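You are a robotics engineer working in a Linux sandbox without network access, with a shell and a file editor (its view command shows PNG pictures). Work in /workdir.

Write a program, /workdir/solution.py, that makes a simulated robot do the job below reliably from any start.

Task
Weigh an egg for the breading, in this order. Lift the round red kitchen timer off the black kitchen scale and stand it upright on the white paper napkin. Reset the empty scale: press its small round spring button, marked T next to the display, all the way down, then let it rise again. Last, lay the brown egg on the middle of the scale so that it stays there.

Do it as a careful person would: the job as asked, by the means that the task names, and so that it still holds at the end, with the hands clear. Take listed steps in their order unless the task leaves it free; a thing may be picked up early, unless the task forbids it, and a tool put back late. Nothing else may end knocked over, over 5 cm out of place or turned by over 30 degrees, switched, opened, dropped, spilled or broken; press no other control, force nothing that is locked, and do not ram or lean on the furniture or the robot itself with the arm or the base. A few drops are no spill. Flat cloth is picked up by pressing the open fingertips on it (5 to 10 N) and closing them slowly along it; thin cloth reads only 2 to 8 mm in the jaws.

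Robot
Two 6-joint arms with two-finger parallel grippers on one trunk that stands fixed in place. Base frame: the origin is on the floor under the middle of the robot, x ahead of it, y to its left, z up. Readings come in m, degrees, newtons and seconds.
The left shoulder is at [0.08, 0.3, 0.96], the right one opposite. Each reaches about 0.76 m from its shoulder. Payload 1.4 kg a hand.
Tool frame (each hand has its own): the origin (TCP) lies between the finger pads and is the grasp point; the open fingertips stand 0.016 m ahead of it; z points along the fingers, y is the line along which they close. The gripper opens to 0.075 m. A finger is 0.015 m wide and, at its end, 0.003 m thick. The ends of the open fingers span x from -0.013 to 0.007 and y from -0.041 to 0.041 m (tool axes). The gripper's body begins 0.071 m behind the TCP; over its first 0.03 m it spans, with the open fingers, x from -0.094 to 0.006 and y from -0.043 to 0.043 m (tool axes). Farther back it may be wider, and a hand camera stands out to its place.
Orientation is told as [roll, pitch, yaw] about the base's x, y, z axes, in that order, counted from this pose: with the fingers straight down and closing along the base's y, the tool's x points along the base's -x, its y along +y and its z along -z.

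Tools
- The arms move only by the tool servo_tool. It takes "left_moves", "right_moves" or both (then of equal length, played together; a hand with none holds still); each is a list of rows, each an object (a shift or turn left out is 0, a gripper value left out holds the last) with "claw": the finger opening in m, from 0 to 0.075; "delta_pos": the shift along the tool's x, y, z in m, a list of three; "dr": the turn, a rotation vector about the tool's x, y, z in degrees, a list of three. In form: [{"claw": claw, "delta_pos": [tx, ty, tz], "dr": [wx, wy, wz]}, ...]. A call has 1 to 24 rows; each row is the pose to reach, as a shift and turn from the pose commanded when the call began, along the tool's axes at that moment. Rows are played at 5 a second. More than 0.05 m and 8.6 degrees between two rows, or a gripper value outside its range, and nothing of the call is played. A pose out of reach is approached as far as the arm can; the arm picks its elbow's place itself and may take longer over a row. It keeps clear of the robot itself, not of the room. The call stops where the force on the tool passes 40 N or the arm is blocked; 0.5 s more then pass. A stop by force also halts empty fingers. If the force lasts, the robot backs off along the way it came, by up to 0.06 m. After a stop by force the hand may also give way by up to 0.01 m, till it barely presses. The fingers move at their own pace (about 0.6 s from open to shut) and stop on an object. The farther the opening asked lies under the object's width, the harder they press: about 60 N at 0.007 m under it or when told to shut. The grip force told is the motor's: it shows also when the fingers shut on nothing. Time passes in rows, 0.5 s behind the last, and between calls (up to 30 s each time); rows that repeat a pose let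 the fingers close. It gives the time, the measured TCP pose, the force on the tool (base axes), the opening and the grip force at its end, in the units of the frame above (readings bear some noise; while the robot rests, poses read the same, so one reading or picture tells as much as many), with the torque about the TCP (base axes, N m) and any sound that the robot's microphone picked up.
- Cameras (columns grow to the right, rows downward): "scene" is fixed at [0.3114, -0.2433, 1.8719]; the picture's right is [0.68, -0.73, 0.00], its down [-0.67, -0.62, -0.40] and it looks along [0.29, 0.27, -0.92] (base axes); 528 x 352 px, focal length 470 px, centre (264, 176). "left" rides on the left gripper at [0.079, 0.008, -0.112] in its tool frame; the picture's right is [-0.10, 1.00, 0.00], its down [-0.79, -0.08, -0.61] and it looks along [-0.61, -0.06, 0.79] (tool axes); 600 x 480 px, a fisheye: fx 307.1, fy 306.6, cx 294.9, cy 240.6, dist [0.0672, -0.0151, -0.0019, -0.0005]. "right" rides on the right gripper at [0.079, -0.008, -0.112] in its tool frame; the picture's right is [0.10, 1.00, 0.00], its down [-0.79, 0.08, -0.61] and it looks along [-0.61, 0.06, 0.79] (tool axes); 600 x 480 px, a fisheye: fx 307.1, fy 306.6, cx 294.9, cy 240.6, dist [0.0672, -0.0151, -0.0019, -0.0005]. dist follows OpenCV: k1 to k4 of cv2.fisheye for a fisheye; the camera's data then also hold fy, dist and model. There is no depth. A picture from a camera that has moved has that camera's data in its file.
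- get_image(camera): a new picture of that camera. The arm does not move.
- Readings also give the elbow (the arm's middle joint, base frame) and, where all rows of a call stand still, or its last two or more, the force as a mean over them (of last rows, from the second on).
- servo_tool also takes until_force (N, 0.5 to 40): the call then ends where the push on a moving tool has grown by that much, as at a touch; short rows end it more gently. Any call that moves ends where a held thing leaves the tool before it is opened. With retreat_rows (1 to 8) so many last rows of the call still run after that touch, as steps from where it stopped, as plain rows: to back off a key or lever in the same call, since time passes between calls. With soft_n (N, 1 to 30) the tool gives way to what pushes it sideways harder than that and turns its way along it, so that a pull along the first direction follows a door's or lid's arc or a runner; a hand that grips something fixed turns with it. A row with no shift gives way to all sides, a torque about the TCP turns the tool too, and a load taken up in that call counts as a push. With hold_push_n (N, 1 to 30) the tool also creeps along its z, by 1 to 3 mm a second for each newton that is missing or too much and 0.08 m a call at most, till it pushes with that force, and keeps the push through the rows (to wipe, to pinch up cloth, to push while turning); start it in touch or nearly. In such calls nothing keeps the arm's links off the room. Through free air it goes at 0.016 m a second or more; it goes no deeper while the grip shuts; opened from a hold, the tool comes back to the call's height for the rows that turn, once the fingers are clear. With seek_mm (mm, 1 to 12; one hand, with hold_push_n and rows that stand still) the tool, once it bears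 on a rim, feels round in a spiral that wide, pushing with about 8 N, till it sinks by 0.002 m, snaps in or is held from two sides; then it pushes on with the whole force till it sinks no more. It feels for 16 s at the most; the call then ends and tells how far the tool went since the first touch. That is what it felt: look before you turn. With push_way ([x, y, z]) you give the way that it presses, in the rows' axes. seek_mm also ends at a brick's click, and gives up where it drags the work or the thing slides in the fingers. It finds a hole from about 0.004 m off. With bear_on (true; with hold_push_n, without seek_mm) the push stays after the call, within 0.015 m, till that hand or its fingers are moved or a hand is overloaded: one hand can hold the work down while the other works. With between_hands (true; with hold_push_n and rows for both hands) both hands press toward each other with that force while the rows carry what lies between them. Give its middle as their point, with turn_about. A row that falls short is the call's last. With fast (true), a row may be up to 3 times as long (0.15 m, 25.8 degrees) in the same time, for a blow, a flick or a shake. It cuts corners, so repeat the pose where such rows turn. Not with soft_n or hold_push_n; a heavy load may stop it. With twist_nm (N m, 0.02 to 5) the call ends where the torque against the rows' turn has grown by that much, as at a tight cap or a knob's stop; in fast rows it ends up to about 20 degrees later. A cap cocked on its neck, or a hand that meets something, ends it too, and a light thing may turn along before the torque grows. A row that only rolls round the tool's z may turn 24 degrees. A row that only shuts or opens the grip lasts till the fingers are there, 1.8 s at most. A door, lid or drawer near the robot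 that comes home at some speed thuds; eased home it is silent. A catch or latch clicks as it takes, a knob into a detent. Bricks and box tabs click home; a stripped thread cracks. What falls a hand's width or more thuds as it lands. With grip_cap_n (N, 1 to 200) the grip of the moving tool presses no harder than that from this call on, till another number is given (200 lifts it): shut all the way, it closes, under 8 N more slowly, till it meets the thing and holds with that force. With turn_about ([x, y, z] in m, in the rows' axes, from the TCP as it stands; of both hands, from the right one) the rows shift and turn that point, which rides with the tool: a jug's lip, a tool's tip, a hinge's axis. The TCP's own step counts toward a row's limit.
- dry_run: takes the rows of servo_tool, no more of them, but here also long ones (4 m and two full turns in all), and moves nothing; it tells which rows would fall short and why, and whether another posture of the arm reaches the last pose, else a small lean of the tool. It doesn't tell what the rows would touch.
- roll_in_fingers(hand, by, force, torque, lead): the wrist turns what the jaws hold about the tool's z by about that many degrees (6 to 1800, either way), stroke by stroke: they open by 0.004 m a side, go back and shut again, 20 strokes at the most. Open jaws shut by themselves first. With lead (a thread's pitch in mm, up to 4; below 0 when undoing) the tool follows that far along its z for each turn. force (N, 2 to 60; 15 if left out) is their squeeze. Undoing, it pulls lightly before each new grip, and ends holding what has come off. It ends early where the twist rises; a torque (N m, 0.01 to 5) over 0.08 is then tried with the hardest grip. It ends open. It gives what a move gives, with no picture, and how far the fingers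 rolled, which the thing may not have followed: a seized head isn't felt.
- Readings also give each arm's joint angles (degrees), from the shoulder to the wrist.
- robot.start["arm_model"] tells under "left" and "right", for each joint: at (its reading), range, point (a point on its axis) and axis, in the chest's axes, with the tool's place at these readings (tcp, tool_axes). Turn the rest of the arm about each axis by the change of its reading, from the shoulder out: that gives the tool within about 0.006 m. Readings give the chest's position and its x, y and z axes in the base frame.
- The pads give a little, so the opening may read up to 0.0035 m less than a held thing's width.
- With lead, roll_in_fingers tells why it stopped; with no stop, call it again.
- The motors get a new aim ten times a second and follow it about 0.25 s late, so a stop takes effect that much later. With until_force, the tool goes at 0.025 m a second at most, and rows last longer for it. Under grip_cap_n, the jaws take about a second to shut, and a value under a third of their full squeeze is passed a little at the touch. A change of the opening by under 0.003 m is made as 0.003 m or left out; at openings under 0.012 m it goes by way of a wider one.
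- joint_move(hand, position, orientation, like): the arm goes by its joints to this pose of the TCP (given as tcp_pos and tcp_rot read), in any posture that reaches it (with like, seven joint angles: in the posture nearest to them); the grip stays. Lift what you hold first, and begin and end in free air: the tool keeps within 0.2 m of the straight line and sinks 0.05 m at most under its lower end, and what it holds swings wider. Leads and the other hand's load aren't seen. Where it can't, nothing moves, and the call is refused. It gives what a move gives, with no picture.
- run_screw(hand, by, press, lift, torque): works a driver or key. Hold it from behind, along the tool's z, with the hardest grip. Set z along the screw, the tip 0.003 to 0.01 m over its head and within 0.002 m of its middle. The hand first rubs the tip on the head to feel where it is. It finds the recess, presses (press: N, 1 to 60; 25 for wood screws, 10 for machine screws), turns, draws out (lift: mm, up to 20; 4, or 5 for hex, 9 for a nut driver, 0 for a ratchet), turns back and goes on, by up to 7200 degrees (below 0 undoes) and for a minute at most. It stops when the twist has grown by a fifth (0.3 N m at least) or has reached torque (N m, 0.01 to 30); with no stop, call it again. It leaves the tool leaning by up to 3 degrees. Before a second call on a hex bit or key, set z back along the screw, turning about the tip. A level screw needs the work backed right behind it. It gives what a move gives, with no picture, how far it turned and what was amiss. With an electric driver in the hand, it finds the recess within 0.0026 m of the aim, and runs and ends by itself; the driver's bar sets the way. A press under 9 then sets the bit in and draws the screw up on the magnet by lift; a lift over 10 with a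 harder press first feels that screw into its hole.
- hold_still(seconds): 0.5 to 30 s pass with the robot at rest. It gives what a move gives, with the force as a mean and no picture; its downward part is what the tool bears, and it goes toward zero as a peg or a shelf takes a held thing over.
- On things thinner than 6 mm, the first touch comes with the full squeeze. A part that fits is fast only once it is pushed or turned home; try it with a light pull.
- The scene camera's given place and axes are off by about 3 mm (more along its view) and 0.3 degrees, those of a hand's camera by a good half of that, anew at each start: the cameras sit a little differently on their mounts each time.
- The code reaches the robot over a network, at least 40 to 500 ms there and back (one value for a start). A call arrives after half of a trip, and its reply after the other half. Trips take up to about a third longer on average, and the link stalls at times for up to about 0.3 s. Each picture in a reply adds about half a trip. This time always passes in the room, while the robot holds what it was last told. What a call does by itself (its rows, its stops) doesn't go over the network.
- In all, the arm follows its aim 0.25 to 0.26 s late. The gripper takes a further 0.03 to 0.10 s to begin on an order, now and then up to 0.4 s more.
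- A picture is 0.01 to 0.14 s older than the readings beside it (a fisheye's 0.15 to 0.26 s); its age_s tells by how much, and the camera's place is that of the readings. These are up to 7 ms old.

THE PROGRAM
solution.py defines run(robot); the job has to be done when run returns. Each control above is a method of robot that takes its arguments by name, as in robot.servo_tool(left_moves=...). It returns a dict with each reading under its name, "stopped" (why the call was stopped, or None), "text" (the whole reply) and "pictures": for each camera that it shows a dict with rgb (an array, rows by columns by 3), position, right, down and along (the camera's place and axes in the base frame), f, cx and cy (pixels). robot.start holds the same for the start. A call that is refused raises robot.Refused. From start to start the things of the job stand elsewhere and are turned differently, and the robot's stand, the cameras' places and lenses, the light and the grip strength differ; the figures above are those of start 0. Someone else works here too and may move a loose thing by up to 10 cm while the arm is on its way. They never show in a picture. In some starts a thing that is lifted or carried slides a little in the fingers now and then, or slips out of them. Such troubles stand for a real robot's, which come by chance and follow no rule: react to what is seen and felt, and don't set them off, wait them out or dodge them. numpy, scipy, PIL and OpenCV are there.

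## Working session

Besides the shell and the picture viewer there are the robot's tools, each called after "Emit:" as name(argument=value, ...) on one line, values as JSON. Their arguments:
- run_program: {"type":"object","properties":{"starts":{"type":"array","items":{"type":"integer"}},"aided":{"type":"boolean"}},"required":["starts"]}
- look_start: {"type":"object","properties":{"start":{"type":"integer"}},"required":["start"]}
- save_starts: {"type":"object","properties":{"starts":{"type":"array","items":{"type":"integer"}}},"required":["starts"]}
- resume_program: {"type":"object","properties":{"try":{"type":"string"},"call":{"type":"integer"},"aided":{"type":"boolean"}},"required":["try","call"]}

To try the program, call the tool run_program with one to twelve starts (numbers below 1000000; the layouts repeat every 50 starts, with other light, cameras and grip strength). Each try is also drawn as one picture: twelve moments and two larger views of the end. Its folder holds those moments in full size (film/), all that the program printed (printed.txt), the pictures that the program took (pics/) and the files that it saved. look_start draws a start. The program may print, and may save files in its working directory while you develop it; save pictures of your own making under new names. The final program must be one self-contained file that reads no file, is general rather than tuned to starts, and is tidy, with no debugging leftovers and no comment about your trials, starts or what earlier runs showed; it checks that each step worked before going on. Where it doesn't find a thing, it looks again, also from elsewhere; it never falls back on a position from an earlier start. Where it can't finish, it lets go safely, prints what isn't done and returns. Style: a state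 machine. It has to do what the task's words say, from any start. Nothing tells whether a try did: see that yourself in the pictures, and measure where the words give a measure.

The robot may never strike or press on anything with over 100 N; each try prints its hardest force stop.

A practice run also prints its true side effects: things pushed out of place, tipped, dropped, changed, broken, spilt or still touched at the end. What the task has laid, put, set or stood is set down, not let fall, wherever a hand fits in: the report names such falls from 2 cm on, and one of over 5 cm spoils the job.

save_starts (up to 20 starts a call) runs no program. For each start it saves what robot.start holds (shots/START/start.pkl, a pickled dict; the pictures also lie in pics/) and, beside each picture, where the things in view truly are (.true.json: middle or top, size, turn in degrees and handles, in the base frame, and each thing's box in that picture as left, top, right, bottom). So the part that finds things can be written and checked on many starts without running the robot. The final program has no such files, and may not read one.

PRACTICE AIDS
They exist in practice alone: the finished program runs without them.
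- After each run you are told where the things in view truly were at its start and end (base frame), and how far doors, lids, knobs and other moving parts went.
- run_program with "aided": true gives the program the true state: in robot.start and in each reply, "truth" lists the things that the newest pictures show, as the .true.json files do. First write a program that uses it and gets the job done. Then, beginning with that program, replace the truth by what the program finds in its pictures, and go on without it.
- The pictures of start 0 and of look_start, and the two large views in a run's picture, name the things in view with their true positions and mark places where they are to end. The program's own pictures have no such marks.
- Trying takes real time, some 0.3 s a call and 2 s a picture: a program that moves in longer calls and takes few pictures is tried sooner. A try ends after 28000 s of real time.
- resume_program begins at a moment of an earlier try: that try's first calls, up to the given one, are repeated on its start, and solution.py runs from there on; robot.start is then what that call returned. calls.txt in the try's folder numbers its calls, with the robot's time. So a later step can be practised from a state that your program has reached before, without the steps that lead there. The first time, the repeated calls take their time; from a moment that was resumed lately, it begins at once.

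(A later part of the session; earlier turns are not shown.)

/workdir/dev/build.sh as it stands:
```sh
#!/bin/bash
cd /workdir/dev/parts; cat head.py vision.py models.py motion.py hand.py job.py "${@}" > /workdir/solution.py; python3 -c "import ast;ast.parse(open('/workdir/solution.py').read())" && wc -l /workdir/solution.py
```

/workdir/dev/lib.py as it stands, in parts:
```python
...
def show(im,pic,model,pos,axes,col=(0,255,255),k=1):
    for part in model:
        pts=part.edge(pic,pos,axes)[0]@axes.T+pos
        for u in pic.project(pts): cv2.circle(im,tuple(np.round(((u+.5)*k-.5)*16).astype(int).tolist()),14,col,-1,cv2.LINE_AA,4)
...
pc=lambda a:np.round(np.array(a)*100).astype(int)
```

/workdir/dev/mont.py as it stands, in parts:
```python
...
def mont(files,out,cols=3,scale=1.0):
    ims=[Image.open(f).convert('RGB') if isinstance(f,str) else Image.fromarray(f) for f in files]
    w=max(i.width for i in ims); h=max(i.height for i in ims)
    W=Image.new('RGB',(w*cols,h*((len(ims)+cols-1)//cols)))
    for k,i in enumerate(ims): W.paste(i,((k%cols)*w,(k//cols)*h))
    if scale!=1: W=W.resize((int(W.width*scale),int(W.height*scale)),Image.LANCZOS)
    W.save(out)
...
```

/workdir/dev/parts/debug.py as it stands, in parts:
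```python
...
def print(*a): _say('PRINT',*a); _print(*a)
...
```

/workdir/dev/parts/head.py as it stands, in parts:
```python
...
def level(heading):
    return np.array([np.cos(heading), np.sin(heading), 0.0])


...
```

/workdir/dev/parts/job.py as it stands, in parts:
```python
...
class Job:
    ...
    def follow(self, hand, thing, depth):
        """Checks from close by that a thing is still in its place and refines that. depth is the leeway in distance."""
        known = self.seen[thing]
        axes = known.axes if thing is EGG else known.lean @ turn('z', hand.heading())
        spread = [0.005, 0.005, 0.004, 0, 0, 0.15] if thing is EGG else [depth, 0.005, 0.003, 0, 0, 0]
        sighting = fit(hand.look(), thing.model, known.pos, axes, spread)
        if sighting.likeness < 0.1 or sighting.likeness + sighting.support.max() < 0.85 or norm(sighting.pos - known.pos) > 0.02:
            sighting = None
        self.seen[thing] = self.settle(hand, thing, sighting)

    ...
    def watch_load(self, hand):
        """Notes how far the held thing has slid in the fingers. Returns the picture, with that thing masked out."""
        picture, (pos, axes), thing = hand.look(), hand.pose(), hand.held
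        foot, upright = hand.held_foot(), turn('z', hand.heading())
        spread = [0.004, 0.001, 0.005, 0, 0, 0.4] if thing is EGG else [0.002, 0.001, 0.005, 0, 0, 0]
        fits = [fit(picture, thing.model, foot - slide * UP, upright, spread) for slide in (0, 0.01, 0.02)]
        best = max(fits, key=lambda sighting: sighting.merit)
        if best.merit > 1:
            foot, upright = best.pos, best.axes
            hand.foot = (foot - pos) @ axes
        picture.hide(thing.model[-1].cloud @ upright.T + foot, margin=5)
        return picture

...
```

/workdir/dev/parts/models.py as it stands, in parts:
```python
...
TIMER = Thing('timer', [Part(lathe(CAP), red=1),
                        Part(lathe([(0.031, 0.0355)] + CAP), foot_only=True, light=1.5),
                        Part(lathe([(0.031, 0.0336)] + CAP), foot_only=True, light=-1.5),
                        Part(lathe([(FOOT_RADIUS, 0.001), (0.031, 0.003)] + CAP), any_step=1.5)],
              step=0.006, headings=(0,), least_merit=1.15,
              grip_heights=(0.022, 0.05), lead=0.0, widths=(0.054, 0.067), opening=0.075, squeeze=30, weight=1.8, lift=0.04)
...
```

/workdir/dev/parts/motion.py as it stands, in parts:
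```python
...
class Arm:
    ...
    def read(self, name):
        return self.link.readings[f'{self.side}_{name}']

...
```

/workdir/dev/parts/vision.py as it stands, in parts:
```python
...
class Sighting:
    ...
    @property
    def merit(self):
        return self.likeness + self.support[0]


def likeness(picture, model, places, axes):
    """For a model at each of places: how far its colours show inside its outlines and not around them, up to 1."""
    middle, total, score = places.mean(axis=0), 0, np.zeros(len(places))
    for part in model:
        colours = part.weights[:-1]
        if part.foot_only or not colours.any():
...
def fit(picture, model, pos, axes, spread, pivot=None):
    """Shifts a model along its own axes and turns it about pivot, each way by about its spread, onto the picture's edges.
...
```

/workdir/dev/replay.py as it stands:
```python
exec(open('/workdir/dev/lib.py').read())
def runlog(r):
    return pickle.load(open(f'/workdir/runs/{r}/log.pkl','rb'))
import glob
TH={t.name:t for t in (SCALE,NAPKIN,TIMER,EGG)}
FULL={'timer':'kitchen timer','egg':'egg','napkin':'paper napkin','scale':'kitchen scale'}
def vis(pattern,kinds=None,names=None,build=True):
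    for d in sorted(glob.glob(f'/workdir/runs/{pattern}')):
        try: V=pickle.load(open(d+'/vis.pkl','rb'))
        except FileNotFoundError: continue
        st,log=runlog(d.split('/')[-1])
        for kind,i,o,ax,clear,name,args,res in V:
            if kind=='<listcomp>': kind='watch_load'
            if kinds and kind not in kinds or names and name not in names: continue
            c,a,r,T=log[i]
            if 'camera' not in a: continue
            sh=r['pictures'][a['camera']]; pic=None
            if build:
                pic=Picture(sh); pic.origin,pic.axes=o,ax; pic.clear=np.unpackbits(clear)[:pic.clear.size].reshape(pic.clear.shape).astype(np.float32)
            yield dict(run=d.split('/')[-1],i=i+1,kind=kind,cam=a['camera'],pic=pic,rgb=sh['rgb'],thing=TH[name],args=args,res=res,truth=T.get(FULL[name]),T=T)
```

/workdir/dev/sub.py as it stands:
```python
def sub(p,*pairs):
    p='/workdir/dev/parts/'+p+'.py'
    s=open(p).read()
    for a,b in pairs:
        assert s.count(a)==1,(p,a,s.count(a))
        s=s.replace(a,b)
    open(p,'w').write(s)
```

```bash
cd /workdir; cut -c1-200 runs/018_start102/trace.txt | sed -n 1,48p
```

```text
STATE survey 46.7
  #1 t47.6 go right [0.244, -0.484, 1.05] err[-3.1, 0.6, -0.5] bend77 tilt14 hd-45 op0.0751 
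  #2 t48.4 go left [0.244, 0.484, 1.05] err[2.0, 0.8, -0.5] bend77 tilt15 hd45 op0.0751 
    search scale [0.6363, -0.0484, 0.9] hd1 like0.87 sup[94, 100] n[63, 24] 
    search napkin [0.6156, -0.2686, 0.9] hd123 like1.00 sup[100] n[47] napkin@[0.618, -0.272, 0.901] yNone tNone
    search timer [0.7134, -0.0668, 0.9] hd0 like0.98 sup[100, 100, 0, 88] n[24, 12, 11, 24] timer@[0.714, -0.068, 0.935] y-91.0 t0
    search timer [0.7092, -0.0677, 0.918] hd0 like0.98 sup[100, 100, 0, 88] n[24, 12, 11, 24] timer@[0.714, -0.068, 0.935] y-91.0 t0
STATE take 48.4
    grip right cost6.4 hd20 tilt62 h0.038 goal[0.0, 0.0, 0.0] napkin
  #4 t53.2 go right [0.446, -0.354, 1.03] err[-3.0, 1.4, 1.3] bend48 tilt14 hd-8 op0.0751 
    mount [0.1, -0.8, 0.4] [0.4434, -0.3523, 1.0317] hd172 like0.00 sup[69, 69] n[39, 39]
  #6 t56.3 go right [0.545, -0.088, 1.035] err[2.8, -1.1, 2.9] bend41 tilt40 hd23 op0.0751 
    locate True shift[-7.3, -10.7, -11.4] twist[0.1, 4.7, 1.5] [0.6523, -0.0333, 0.9205] hd2 like0.91 sup[92, 100] n[134, 43]
  #8 t58.7 go right [0.649, -0.089, 1.03] err[-1.2, 0.3, -1.5] bend51 tilt62 hd20 op0.0751 
    locate False shift[-7.3, -10.7, -11.4] twist[0.1, 4.7, 1.5] [0.6346, -0.0596, 0.9053] hd1 like0.11 sup[77, 0] n[86, 0]
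    search timer [0.7102, -0.0754, 0.9233] hd0 like0.70 sup[100, 90, 100, 68] n[43, 21, 20, 73] timer@[0.714, -0.068, 0.935] y-91.0 t0
    grip right cost5.5 hd19 tilt60 h0.033 goal[0.0, 0.0, 0.0] napkin
    locate False shift[-7.3, -10.7, -16.7] twist[0.1, 4.7, 1.5] [0.6345, -0.0597, 0.9025] hd1 like0.11 sup[77, 0] n[87, 0]
    search timer [0.709, -0.0757, 0.9205] hd0 like0.71 sup[100, 95, 100, 74] n[43, 21, 21, 74] timer@[0.714, -0.068, 0.935] y-91.0 t0
  #13 t63.5 go right [0.666, -0.09, 0.963] err[0.4, -0.1, 1.6] bend51 tilt60 hd19 op0.0751 
    follow [0.7101, -0.0767, 0.9198] hd19 like0.63 sup[73, 5, 45, 70] n[45, 21, 22, 80] timer@[0.714, -0.068, 0.935] y-91.0 t0
  #15 t65.7 go right [0.71, -0.077, 0.951] err[-0.1, 0.1, -1.8] bend25 tilt60 hd19 op0.0751 
    follow [0.7098, -0.0758, 0.9244] hd19 like0.12 sup[50, 42, 73, 95] n[62, 26, 26, 92] timer@[0.714, -0.068, 0.935] y-91.0 t0
  #17 t66.7 go right [0.71, -0.076, 0.951] err[0.8, 0.2, 1.4] bend22 tilt60 hd19 op0.0751 
    follow [0.7091, -0.0738, 0.9119] hd19 like0.43 sup[68, 0, 54, 91] n[56, 24, 24, 95] timer@[0.714, -0.068, 0.935] y-91.0 t0
  #19 t67.8 go right [0.709, -0.074, 0.951] err[0.2, -0.7, -8.1] bend25 tilt59 hd19 op0.0751 
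    follow [0.7087, -0.0726, 0.913] hd19 like0.29 sup[50, 76, 76, 78] n[61, 25, 25, 91] timer@[0.714, -0.068, 0.935] y-91.0 t0
    seize 0.0613 [25.4, 3.0, 16.0] timer@[0.715, -0.07, 0.935] y-91.0 t0
STATE put 69.4
  #22 t71.2 go right [0.709, -0.076, 0.97] err[0.6, -0.2, 23.8] bend20 tilt62 hd19 op0.0613 timer@[0.714, -0.07, 0.979] y-91.0 t3
  #23 t73.1 go right [0.68, -0.135, 0.97] err[2.2, 1.4, -4.1] bend51 tilt60 hd14 op0.0613 timer@[0.693, -0.122, 0.96] y-95.0 t2
    load [25.4, 3.0, 16.0] [0.6831, -0.13, 0.9359] [0.684, -0.1311, 0.9086] hd14 like-0.23 sup[0, 79, 90, 3] n[41, 29, 29, 92] timer@[0.692, -0.123, 0.958] y-95.0 t1
  #25 t75.7 go right [0.648, -0.203, 0.97] err[-1.1, 0.9, -3.1] bend71 tilt60 hd9 op0.0613 timer@[0.655, -0.191, 0.954] y-100.0 t1
    load [25.4, 3.0, 16.0] [0.6469, -0.1991, 0.9369] [0.6502, -0.2002, 0.9089] hd9 like-0.26 sup[0, 54, 93, 20] n[43, 28, 28, 92] timer@[0.655, -0.191, 0.954] y-100.0 t1
  #27 t78.2 go right [0.615, -0.272, 0.97] err[-0.6, 0.2, -1.1] bend84 tilt60 hd4 op0.0613 timer@[0.624, -0.259, 0.957] y-106.0 t1
    load [25.4, 3.0, 16.0] [0.615, -0.2684, 0.9389] [0.6173, -0.2696, 0.9223] hd4 like-0.19 sup[35, 0, 0, 34] n[43, 19, 26, 82] timer@[0.624, -0.259, 0.957] y-106.0 t1
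    search napkin [0.609, -0.2843, 0.9059] hd124 like0.51 sup[99] n[137] napkin@[0.618, -0.272, 0.901] yNone tNone
  #29 t80.0 go right [0.608, -0.287, 0.97] err[-0.6, -1.3, -0.1] bend85 tilt60 hd1 op0.0613 timer@[0.617, -0.276, 0.964] y-108.0 t1
    load [25.4, 3.0, 16.0] [0.6085, -0.2856, 0.9399] [0.6102, -0.2859, 0.9229] hd1 like-0.21 sup[34, 0, 4, 33] n[44, 20, 26, 84] timer@[0.617, -0.276, 0.964] y-108.0 t1
    search napkin [0.6084, -0.2857, 0.8994] hd124 like0.49 sup[99] n[133] napkin@[0.618, -0.272, 0.901] yNone tNone
  #32 push err[-0.3, -0.2, 1.7] z0.9583 F[3.1, 0.2, 1.6] timer@[0.617, -0.276, 0.931] y-108.0 t1
  #33 push err[-0.1, -0.6, 1.0] z0.9546 F[0.4, 0.6, 0.8] timer@[0.617, -0.276, 0.928] y-108.0 t1
  #34 push err[0.4, -0.6, 0.2] z0.9508 F[0.0, 0.1, 0.3] timer@[0.617, -0.276, 0.924] y-108.0 t1
  #35 push err[-0.5, -0.3, -0.5] z0.9471 F[-0.1, -0.3, 1.2] timer@[0.617, -0.276, 0.921] y-108.0 t1
  #36 push err[-0.3, -0.2, 2.1] z0.9467 F[-0.8, 0.2, 2.0] timer@[0.617, -0.276, 0.92] y-108.0 t1
  #37 push err[-0.1, -0.1, 5.0] z0.9466 F[-0.9, -0.1, 3.8] timer@[0.617, -0.276, 0.921] y-108.0 t1
  #38 push err[-0.5, 0.6, 5.5] z0.9471 F[5.3, 1.0, 0.0] timer@[0.617, -0.276, 0.92] y-108.0 t1
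  #41 t91.9 go right [0.562, -0.289, 0.95] err[-0.7, -0.2, -0.2] bend101 tilt60 hd1 op0.0751 
```

View /workdir/runs/018_start102/film.png

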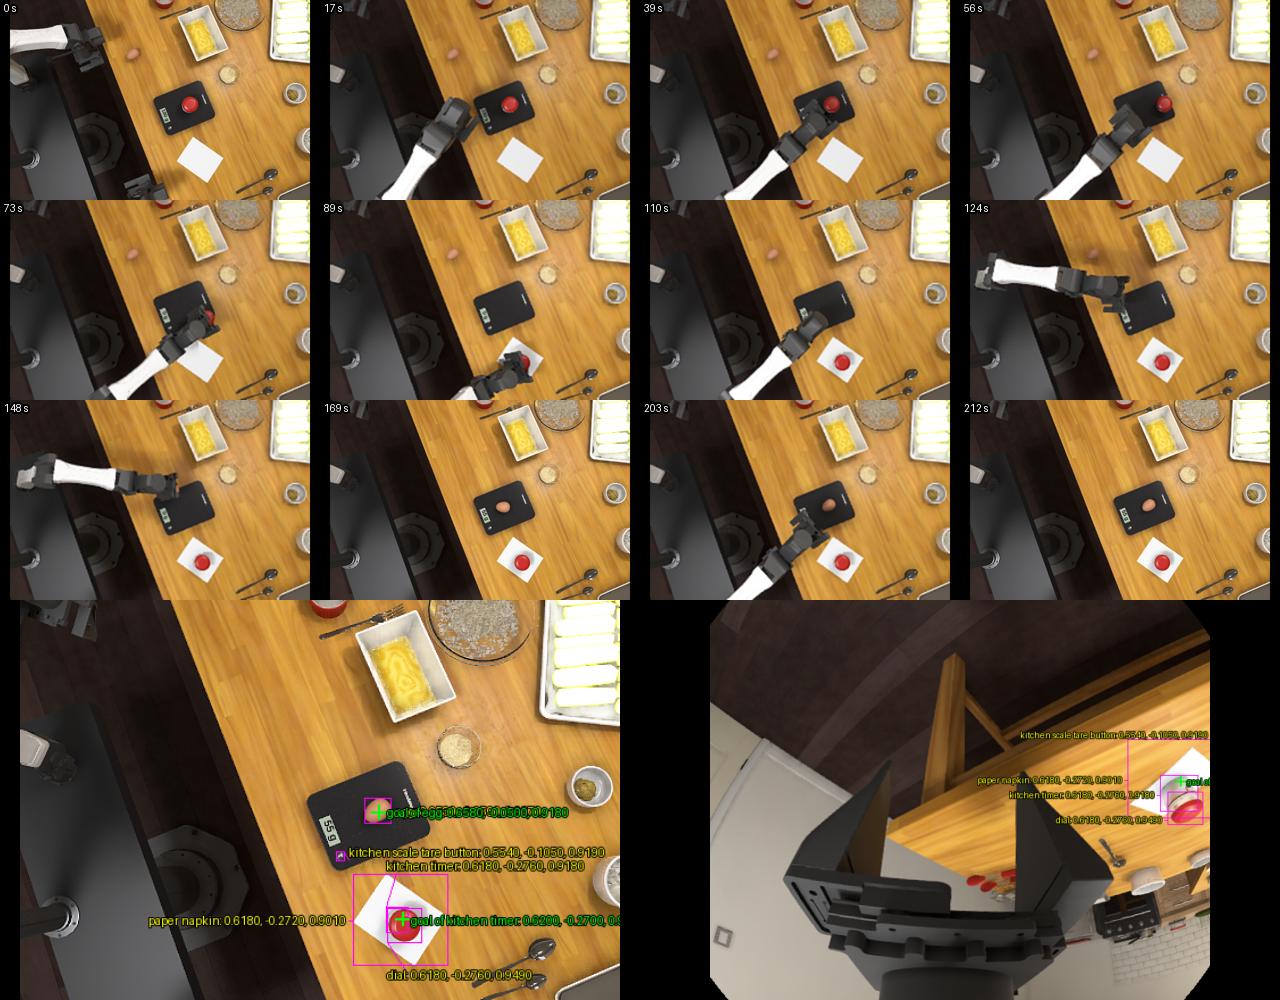

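```bash
cd /workdir; cat > dev/t24.py <<'EOF'
exec(open('/workdir/dev/replay.py').read())
ims=[]
for v in vis(sys.argv[1],['follow'],['timer']):
    im=np.ascontiguousarray(v['rgb']).copy(); im[v['pic'].clear<.5]//=2
    show(im,v['pic'],TIMER.model,v['res'][0],v['res'][1]); ims.append(im[:360,100:500])
    print(v['i'],pc(v['res'][2]),round(v['res'][3],2),v['pic'].origin*1e3)
mont(ims[:6],'/tmp/m.png',2,1.5)
EOF
python3 dev/t24.py 018_start102
```

```text
14 [73  5 45 70] 0.63 [ 540.8 -142.6  952.7]
16 [50 42 73 95] 0.12 [ 584.3 -129.5  936.9]
18 [68  0 54 91] 0.43 [ 584.5 -127.3  940.6]
20 [50 76 76 78] 0.29 [ 583.6 -126.4  933.4]
```

View /tmp/m.png

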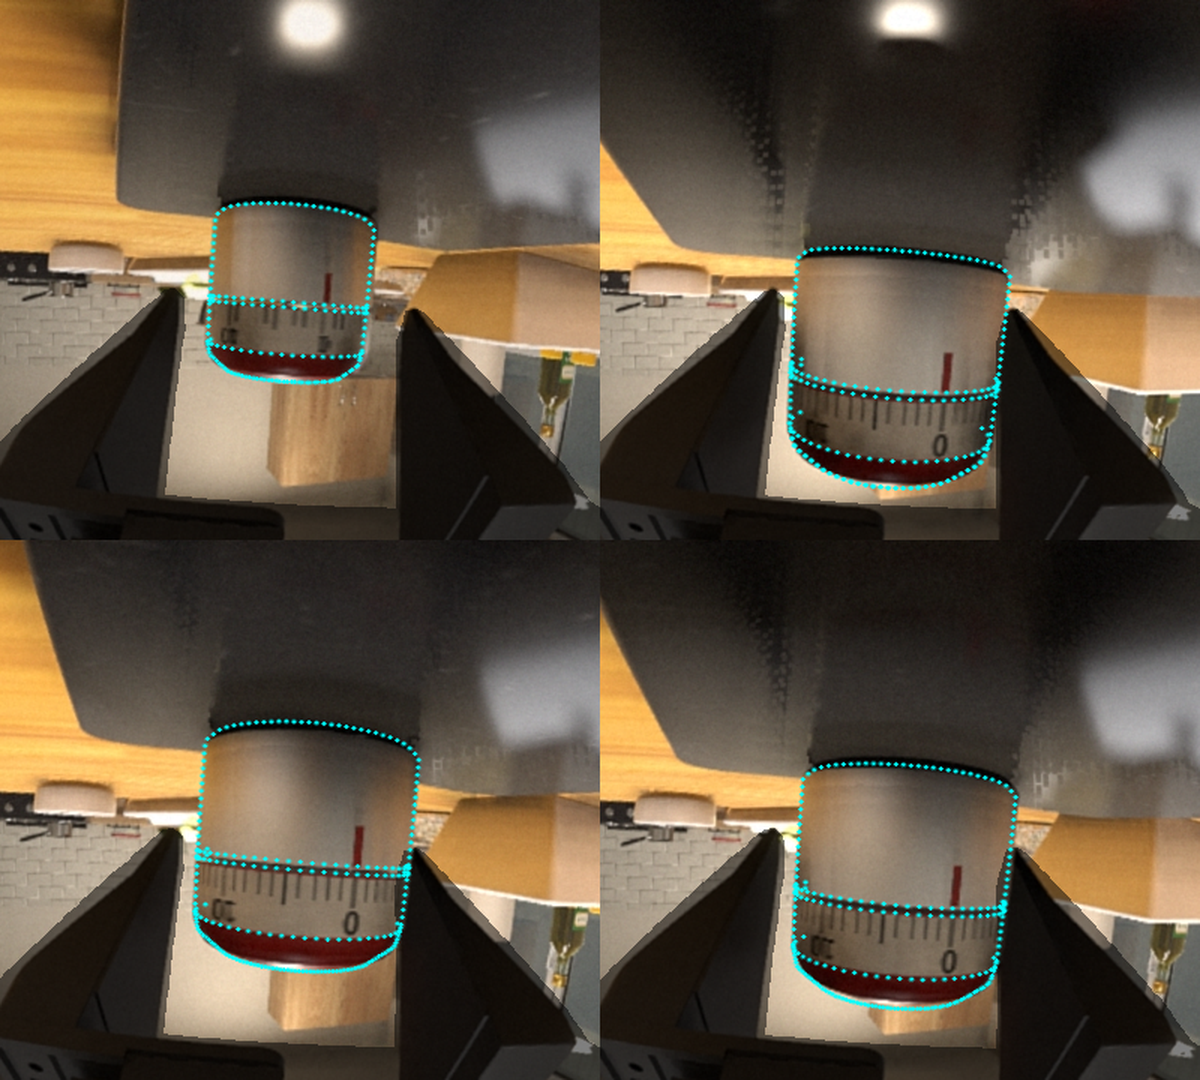

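```bash
cd /workdir; cat > dev/t25.py <<'EOF'
exec(open('/workdir/dev/replay.py').read())
from collections import defaultdict
D=defaultdict(list); rng=np.random.default_rng(0)
for n,v in enumerate(vis('01[2-8]*',['follow'])):
    if v['run']=='016_start63': continue
    p,ax,sup,like=v['res']; name=v['thing'].name
    D[name,'true'].append((like,sup.max(),sup.mean(),v['run'],v['i']))
    if n%2==0:
        a,k=v['args']; off=level(rng.uniform(0,6.28))*rng.uniform(0.035,0.08)
        s=fit(v['pic'],v['thing'].model,a[0]+off,a[1],a[2])
        if norm(s.pos-a[0]-off)<0.02: D[name,'false'].append((s.likeness,s.support.max(),s.support.mean(),v['run'],v['i'],np.round(off*1e3)))
for k in sorted(D):
    A=np.array([x[:3] for x in D[k]]); sg=1 if k[1]=='true' else -1
    print(k,len(A),'like',np.round(sg*np.sort(sg*A[:,0])[:4],2).tolist(),'like+max',np.round(sg*np.sort(sg*(A[:,0]+A[:,1]))[:4],2).tolist(),'like+mean',np.round(sg*np.sort(sg*(A[:,0]+A[:,2]))[:6],2).tolist())
    if sg<0: print([ (x[3:]) for x in sorted(D[k],key=lambda x:-x[0]-x[2])[:4]])
    else: print([ (x[3:]) for x in sorted(D[k],key=lambda x:x[0]+x[2])[:4]])
EOF
python3 dev/t25.py
```

```text
('egg', 'false') 33 like [0.67, 0.6, 0.51, 0.48] like+max [1.26, 1.2, 1.02, 1.0] like+mean [1.26, 1.2, 1.02, 1.0, 0.73, 0.67]
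[('013_start102', 55, array([35.,  9.,  0.])), ('015_start56', 86, array([ 21., -32.,   0.])), ('017_start63', 120, array([ 52., -49.,   0.])), ('013_start2', 93, array([40.,  7.,  0.]))]
('egg', 'true') 94 like [0.41, 0.42, 0.43, 0.46] like+max [1.1, 1.1, 1.11, 1.12] like+mean [1.1, 1.1, 1.11, 1.12, 1.14, 1.14]
[('013_start2', 93), ('018_start102', 106), ('013_start52', 90), ('013_start2', 106)]
('timer', 'false') 34 like [0.6, 0.58, 0.58, 0.57] like+max [1.47, 1.41, 1.39, 1.38] like+mean [1.02, 0.91, 0.9, 0.89, 0.86, 0.78]
[('015_start59', 36, array([34., 34.,  0.])), ('014_start50', 15, array([63., 36.,  0.])), ('016_start66', 13, array([57., 31.,  0.])), ('016_start67', 13, array([ 38., -14.,   0.]))]
('timer', 'true') 94 like [0.12, 0.15, 0.2, 0.21] like+max [0.75, 0.86, 0.87, 0.96] like+mean [0.58, 0.61, 0.77, 0.81, 0.83, 0.89]
[('014_start55', 55), ('016_start64', 21), ('018_start102', 16), ('015_start56', 17)]
```

```bash
cd /workdir; cat > dev/t26.py <<'EOF'
exec(open('/workdir/dev/replay.py').read())
from collections import defaultdict
G=defaultdict(list)
for v in vis('01[2-8]*',['watch_load'],build=False):
    G[v['thing'].name,v['run'],v['i']].append(v)
for name in ('timer','egg'):
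    rows=[]
    for k,vs in G.items():
        if k[0]!=name: continue
        old=[v['res'][3]+v['res'][2][0] for v in vs]; new=[v['res'][3]+v['res'][2].mean() for v in vs]
        z=[v['res'][0][2] for v in vs]; zt=vs[0]['truth']['centre'][2]-(0.017 if name=='timer' else 0.021)
        rows.append((max(new),f"{k[1]} {k[2]} old{np.round(old,2).tolist()} new{np.round(new,2).tolist()} dz{np.round((np.array(z)-zt)*1e3).tolist()}",max(old),(z[int(np.argmax(new))]-zt)*1e3,[n for n,q in zip(new,z) if abs(q-z[int(np.argmax(new))])>0.006]))
    rows.sort(key=lambda r:r[0]); print(name,len(rows),'old rejected',sum(r[2]<=1 for r in rows),'dz range',np.percentile([r[3] for r in rows],[0,5,50,95,100]),'runner-up max',sorted([max(r[4],default=0) for r in rows])[-4:])
    for r in rows[:7]: print('  ',r[1])
EOF
python3 dev/t26.py
```

```text
timer 101 old rejected 21 dz range [-9.4 -2.8 -0.   2.3 10.6] runner-up max [np.float64(0.34029811293395984), np.float64(0.37481633939241965), np.float64(0.3866334797598015), np.float64(0.47238500125013516)]
   016_start64 28 old[1.18, 1.13, 0.08] new[0.62, 0.59, -0.05] dz[1.0, 1.0, -28.0]
   016_start64 30 old[1.21, 1.22, 0.11] new[0.62, 0.63, -0.05] dz[1.0, 1.0, -19.0]
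   016_start64 34 old[1.24, 1.25, 0.26] new[0.63, 0.63, -0.0] dz[-1.0, -1.0, -29.0]
   016_start64 32 old[1.24, 1.24, 1.24] new[0.63, 0.63, 0.63] dz[-0.0, -1.0, -1.0]
   016_start64 38 old[1.25, 1.27, 0.22] new[0.64, 0.66, -0.04] dz[4.0, 1.0, -24.0]
   016_start64 36 old[1.26, 1.24, 0.26] new[0.63, 0.66, 0.09] dz[4.0, 1.0, -25.0]
   016_start64 26 old[1.2, 1.16, 0.11] new[0.65, 0.75, -0.01] dz[2.0, -1.0, -26.0]
egg 121 old rejected 1 dz range [-8.7 -3.6  1.5  4.8  8.4] runner-up max [np.float64(0.29742124379783486), np.float64(0.3550910471842207), np.float64(0.37285401395744294), np.float64(0.4136326011628081)]
   013_start2 125 old[0.92, 0.98, 0.97] new[0.92, 0.98, 0.97] dz[1.0, 0.0, 0.0]
   016_start65 74 old[1.04, 1.03, 0.74] new[1.04, 1.03, 0.74] dz[-4.0, -4.0, -7.0]
   013_start52 98 old[1.15, 1.16, 1.16] new[1.15, 1.16, 1.16] dz[4.0, 4.0, 4.0]
   013_start2 130 old[1.2, 1.2, 1.18] new[1.2, 1.2, 1.18] dz[0.0, 0.0, 0.0]
   013_start2 128 old[1.01, 0.99, 1.26] new[1.01, 0.99, 1.26] dz[1.0, 1.0, 1.0]
   015_start53 84 old[1.26, 1.21, 1.24] new[1.26, 1.21, 1.24] dz[1.0, 1.0, 1.0]
   016_start65 79 old[1.29, 1.27, 1.24] new[1.29, 1.27, 1.24] dz[2.0, 2.0, 3.0]
```

```bash
cd /workdir; cat > /tmp/e.py <<'EOF'
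exec(open('dev/sub.py').read())
sub('vision',("""    def merit(self):
        return self.likeness + self.support[0]
""","""    def merit(self):
        \"\"\"How well the colours and the main outline agree with the picture, up to 2.\"\"\"
        return self.likeness + self.support[0]

    @property
    def close_merit(self):
        \"\"\"The same with all outlines, for a thing between the fingers, whose main part may be in their shade.\"\"\"
        return self.likeness + self.support.mean()
"""))
sub('job',("""        if sighting.likeness < 0.1 or sighting.likeness + sighting.support.max() < 0.85 or norm(sighting.pos - known.pos) > 0.02:
""","""        if sighting.close_merit < 0.45 or norm(sighting.pos - known.pos) > 0.02:
"""),
("""key=lambda sighting: sighting.merit)
        if best.merit > 1:""","""key=lambda sighting: sighting.close_merit)
        if best.close_merit > 0.55:"""))
EOF
python3 /tmp/e.py; dev/build.sh; awk 'length>120{print FILENAME": "FNR": "length": "$0}' dev/parts/{head,vision,models,motion,hand,job}.py
```

```text
1053 /workdir/solution.py
dev/parts/vision.py: 145: 121:         for ring, sign in (inside, 1), (rim + 0.25 * unit(spokes) * np.minimum(norm(spokes, axis=1), 0.04)[:, None], -1):
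dev/parts/vision.py: 153: 122:     """Shifts a model along its own axes and turns it about pivot, each way by about its spread, onto the picture's edges.
dev/parts/vision.py: 203: 123:     return Sighting(origin, frame, borne_out / np.maximum(seen, 8), seen, likeness(picture, model, origin[None], frame)[0])
dev/parts/vision.py: 221: 123:         scores[np.ix_(np.abs(wrap(headings - headings[row])) < 0.6, norm(grid - grid[cell], axis=1) < 5 * thing.step)] = -1
dev/parts/models.py: 55: 124:               grip_heights=(0.022, 0.05), lead=0.0, widths=(0.054, 0.067), opening=0.075, squeeze=30, weight=1.8, lift=0.04)
dev/parts/models.py: 58: 126:             grip_heights=(0.023, 0.027), lead=0.004, widths=(0.034, 0.058), opening=0.068, squeeze=8, weight=0.55, lift=0.014)
dev/parts/models.py: 64: 121: FINGER_ROOM = [(0.005, 0.004, 0.016), (0.005, 0.012, 0.016), (-0.01, 0.008, 0.024), (0.015, 0.012, 0), (0, 0.022, -0.03)]
dev/parts/motion.py: 95: 125:         count = int(np.ceil(max(norm(pos - start) / step, norm(spin) / np.radians(5), np.abs(last - first).max() / 0.12, 1)))
dev/parts/job.py: 39: 121:         self.done = {'stand the timer on the napkin': False, 'reset the scale': False, 'lay the egg on the scale': False}
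dev/parts/job.py: 118: 122:                 self.seen[NAPKIN] = self.settle(hand, NAPKIN, search(picture, NAPKIN, self.seen[NAPKIN].pos, 0.13, 0.004))
dev/parts/job.py: 315: 123:         """The best grip to take a thing to its place or, where no hand reaches both, to where the other one takes over."""
dev/parts/job.py: 383: 126:         """Lifts the held thing and takes it over a place, close above the table and the scale, so that it cannot fall far."""
dev/parts/job.py: 386: 128:         route = [(start + share * (target - start), attitude(heading + share * swing, tilt)) for share in np.linspace(0, 1, 21)]
dev/parts/job.py: 389: 121:         floors = [max(self.floor(foot, 0.05), self.floor(foot + axes @ camera, 0.03) - headroom) for foot, axes in route]
```

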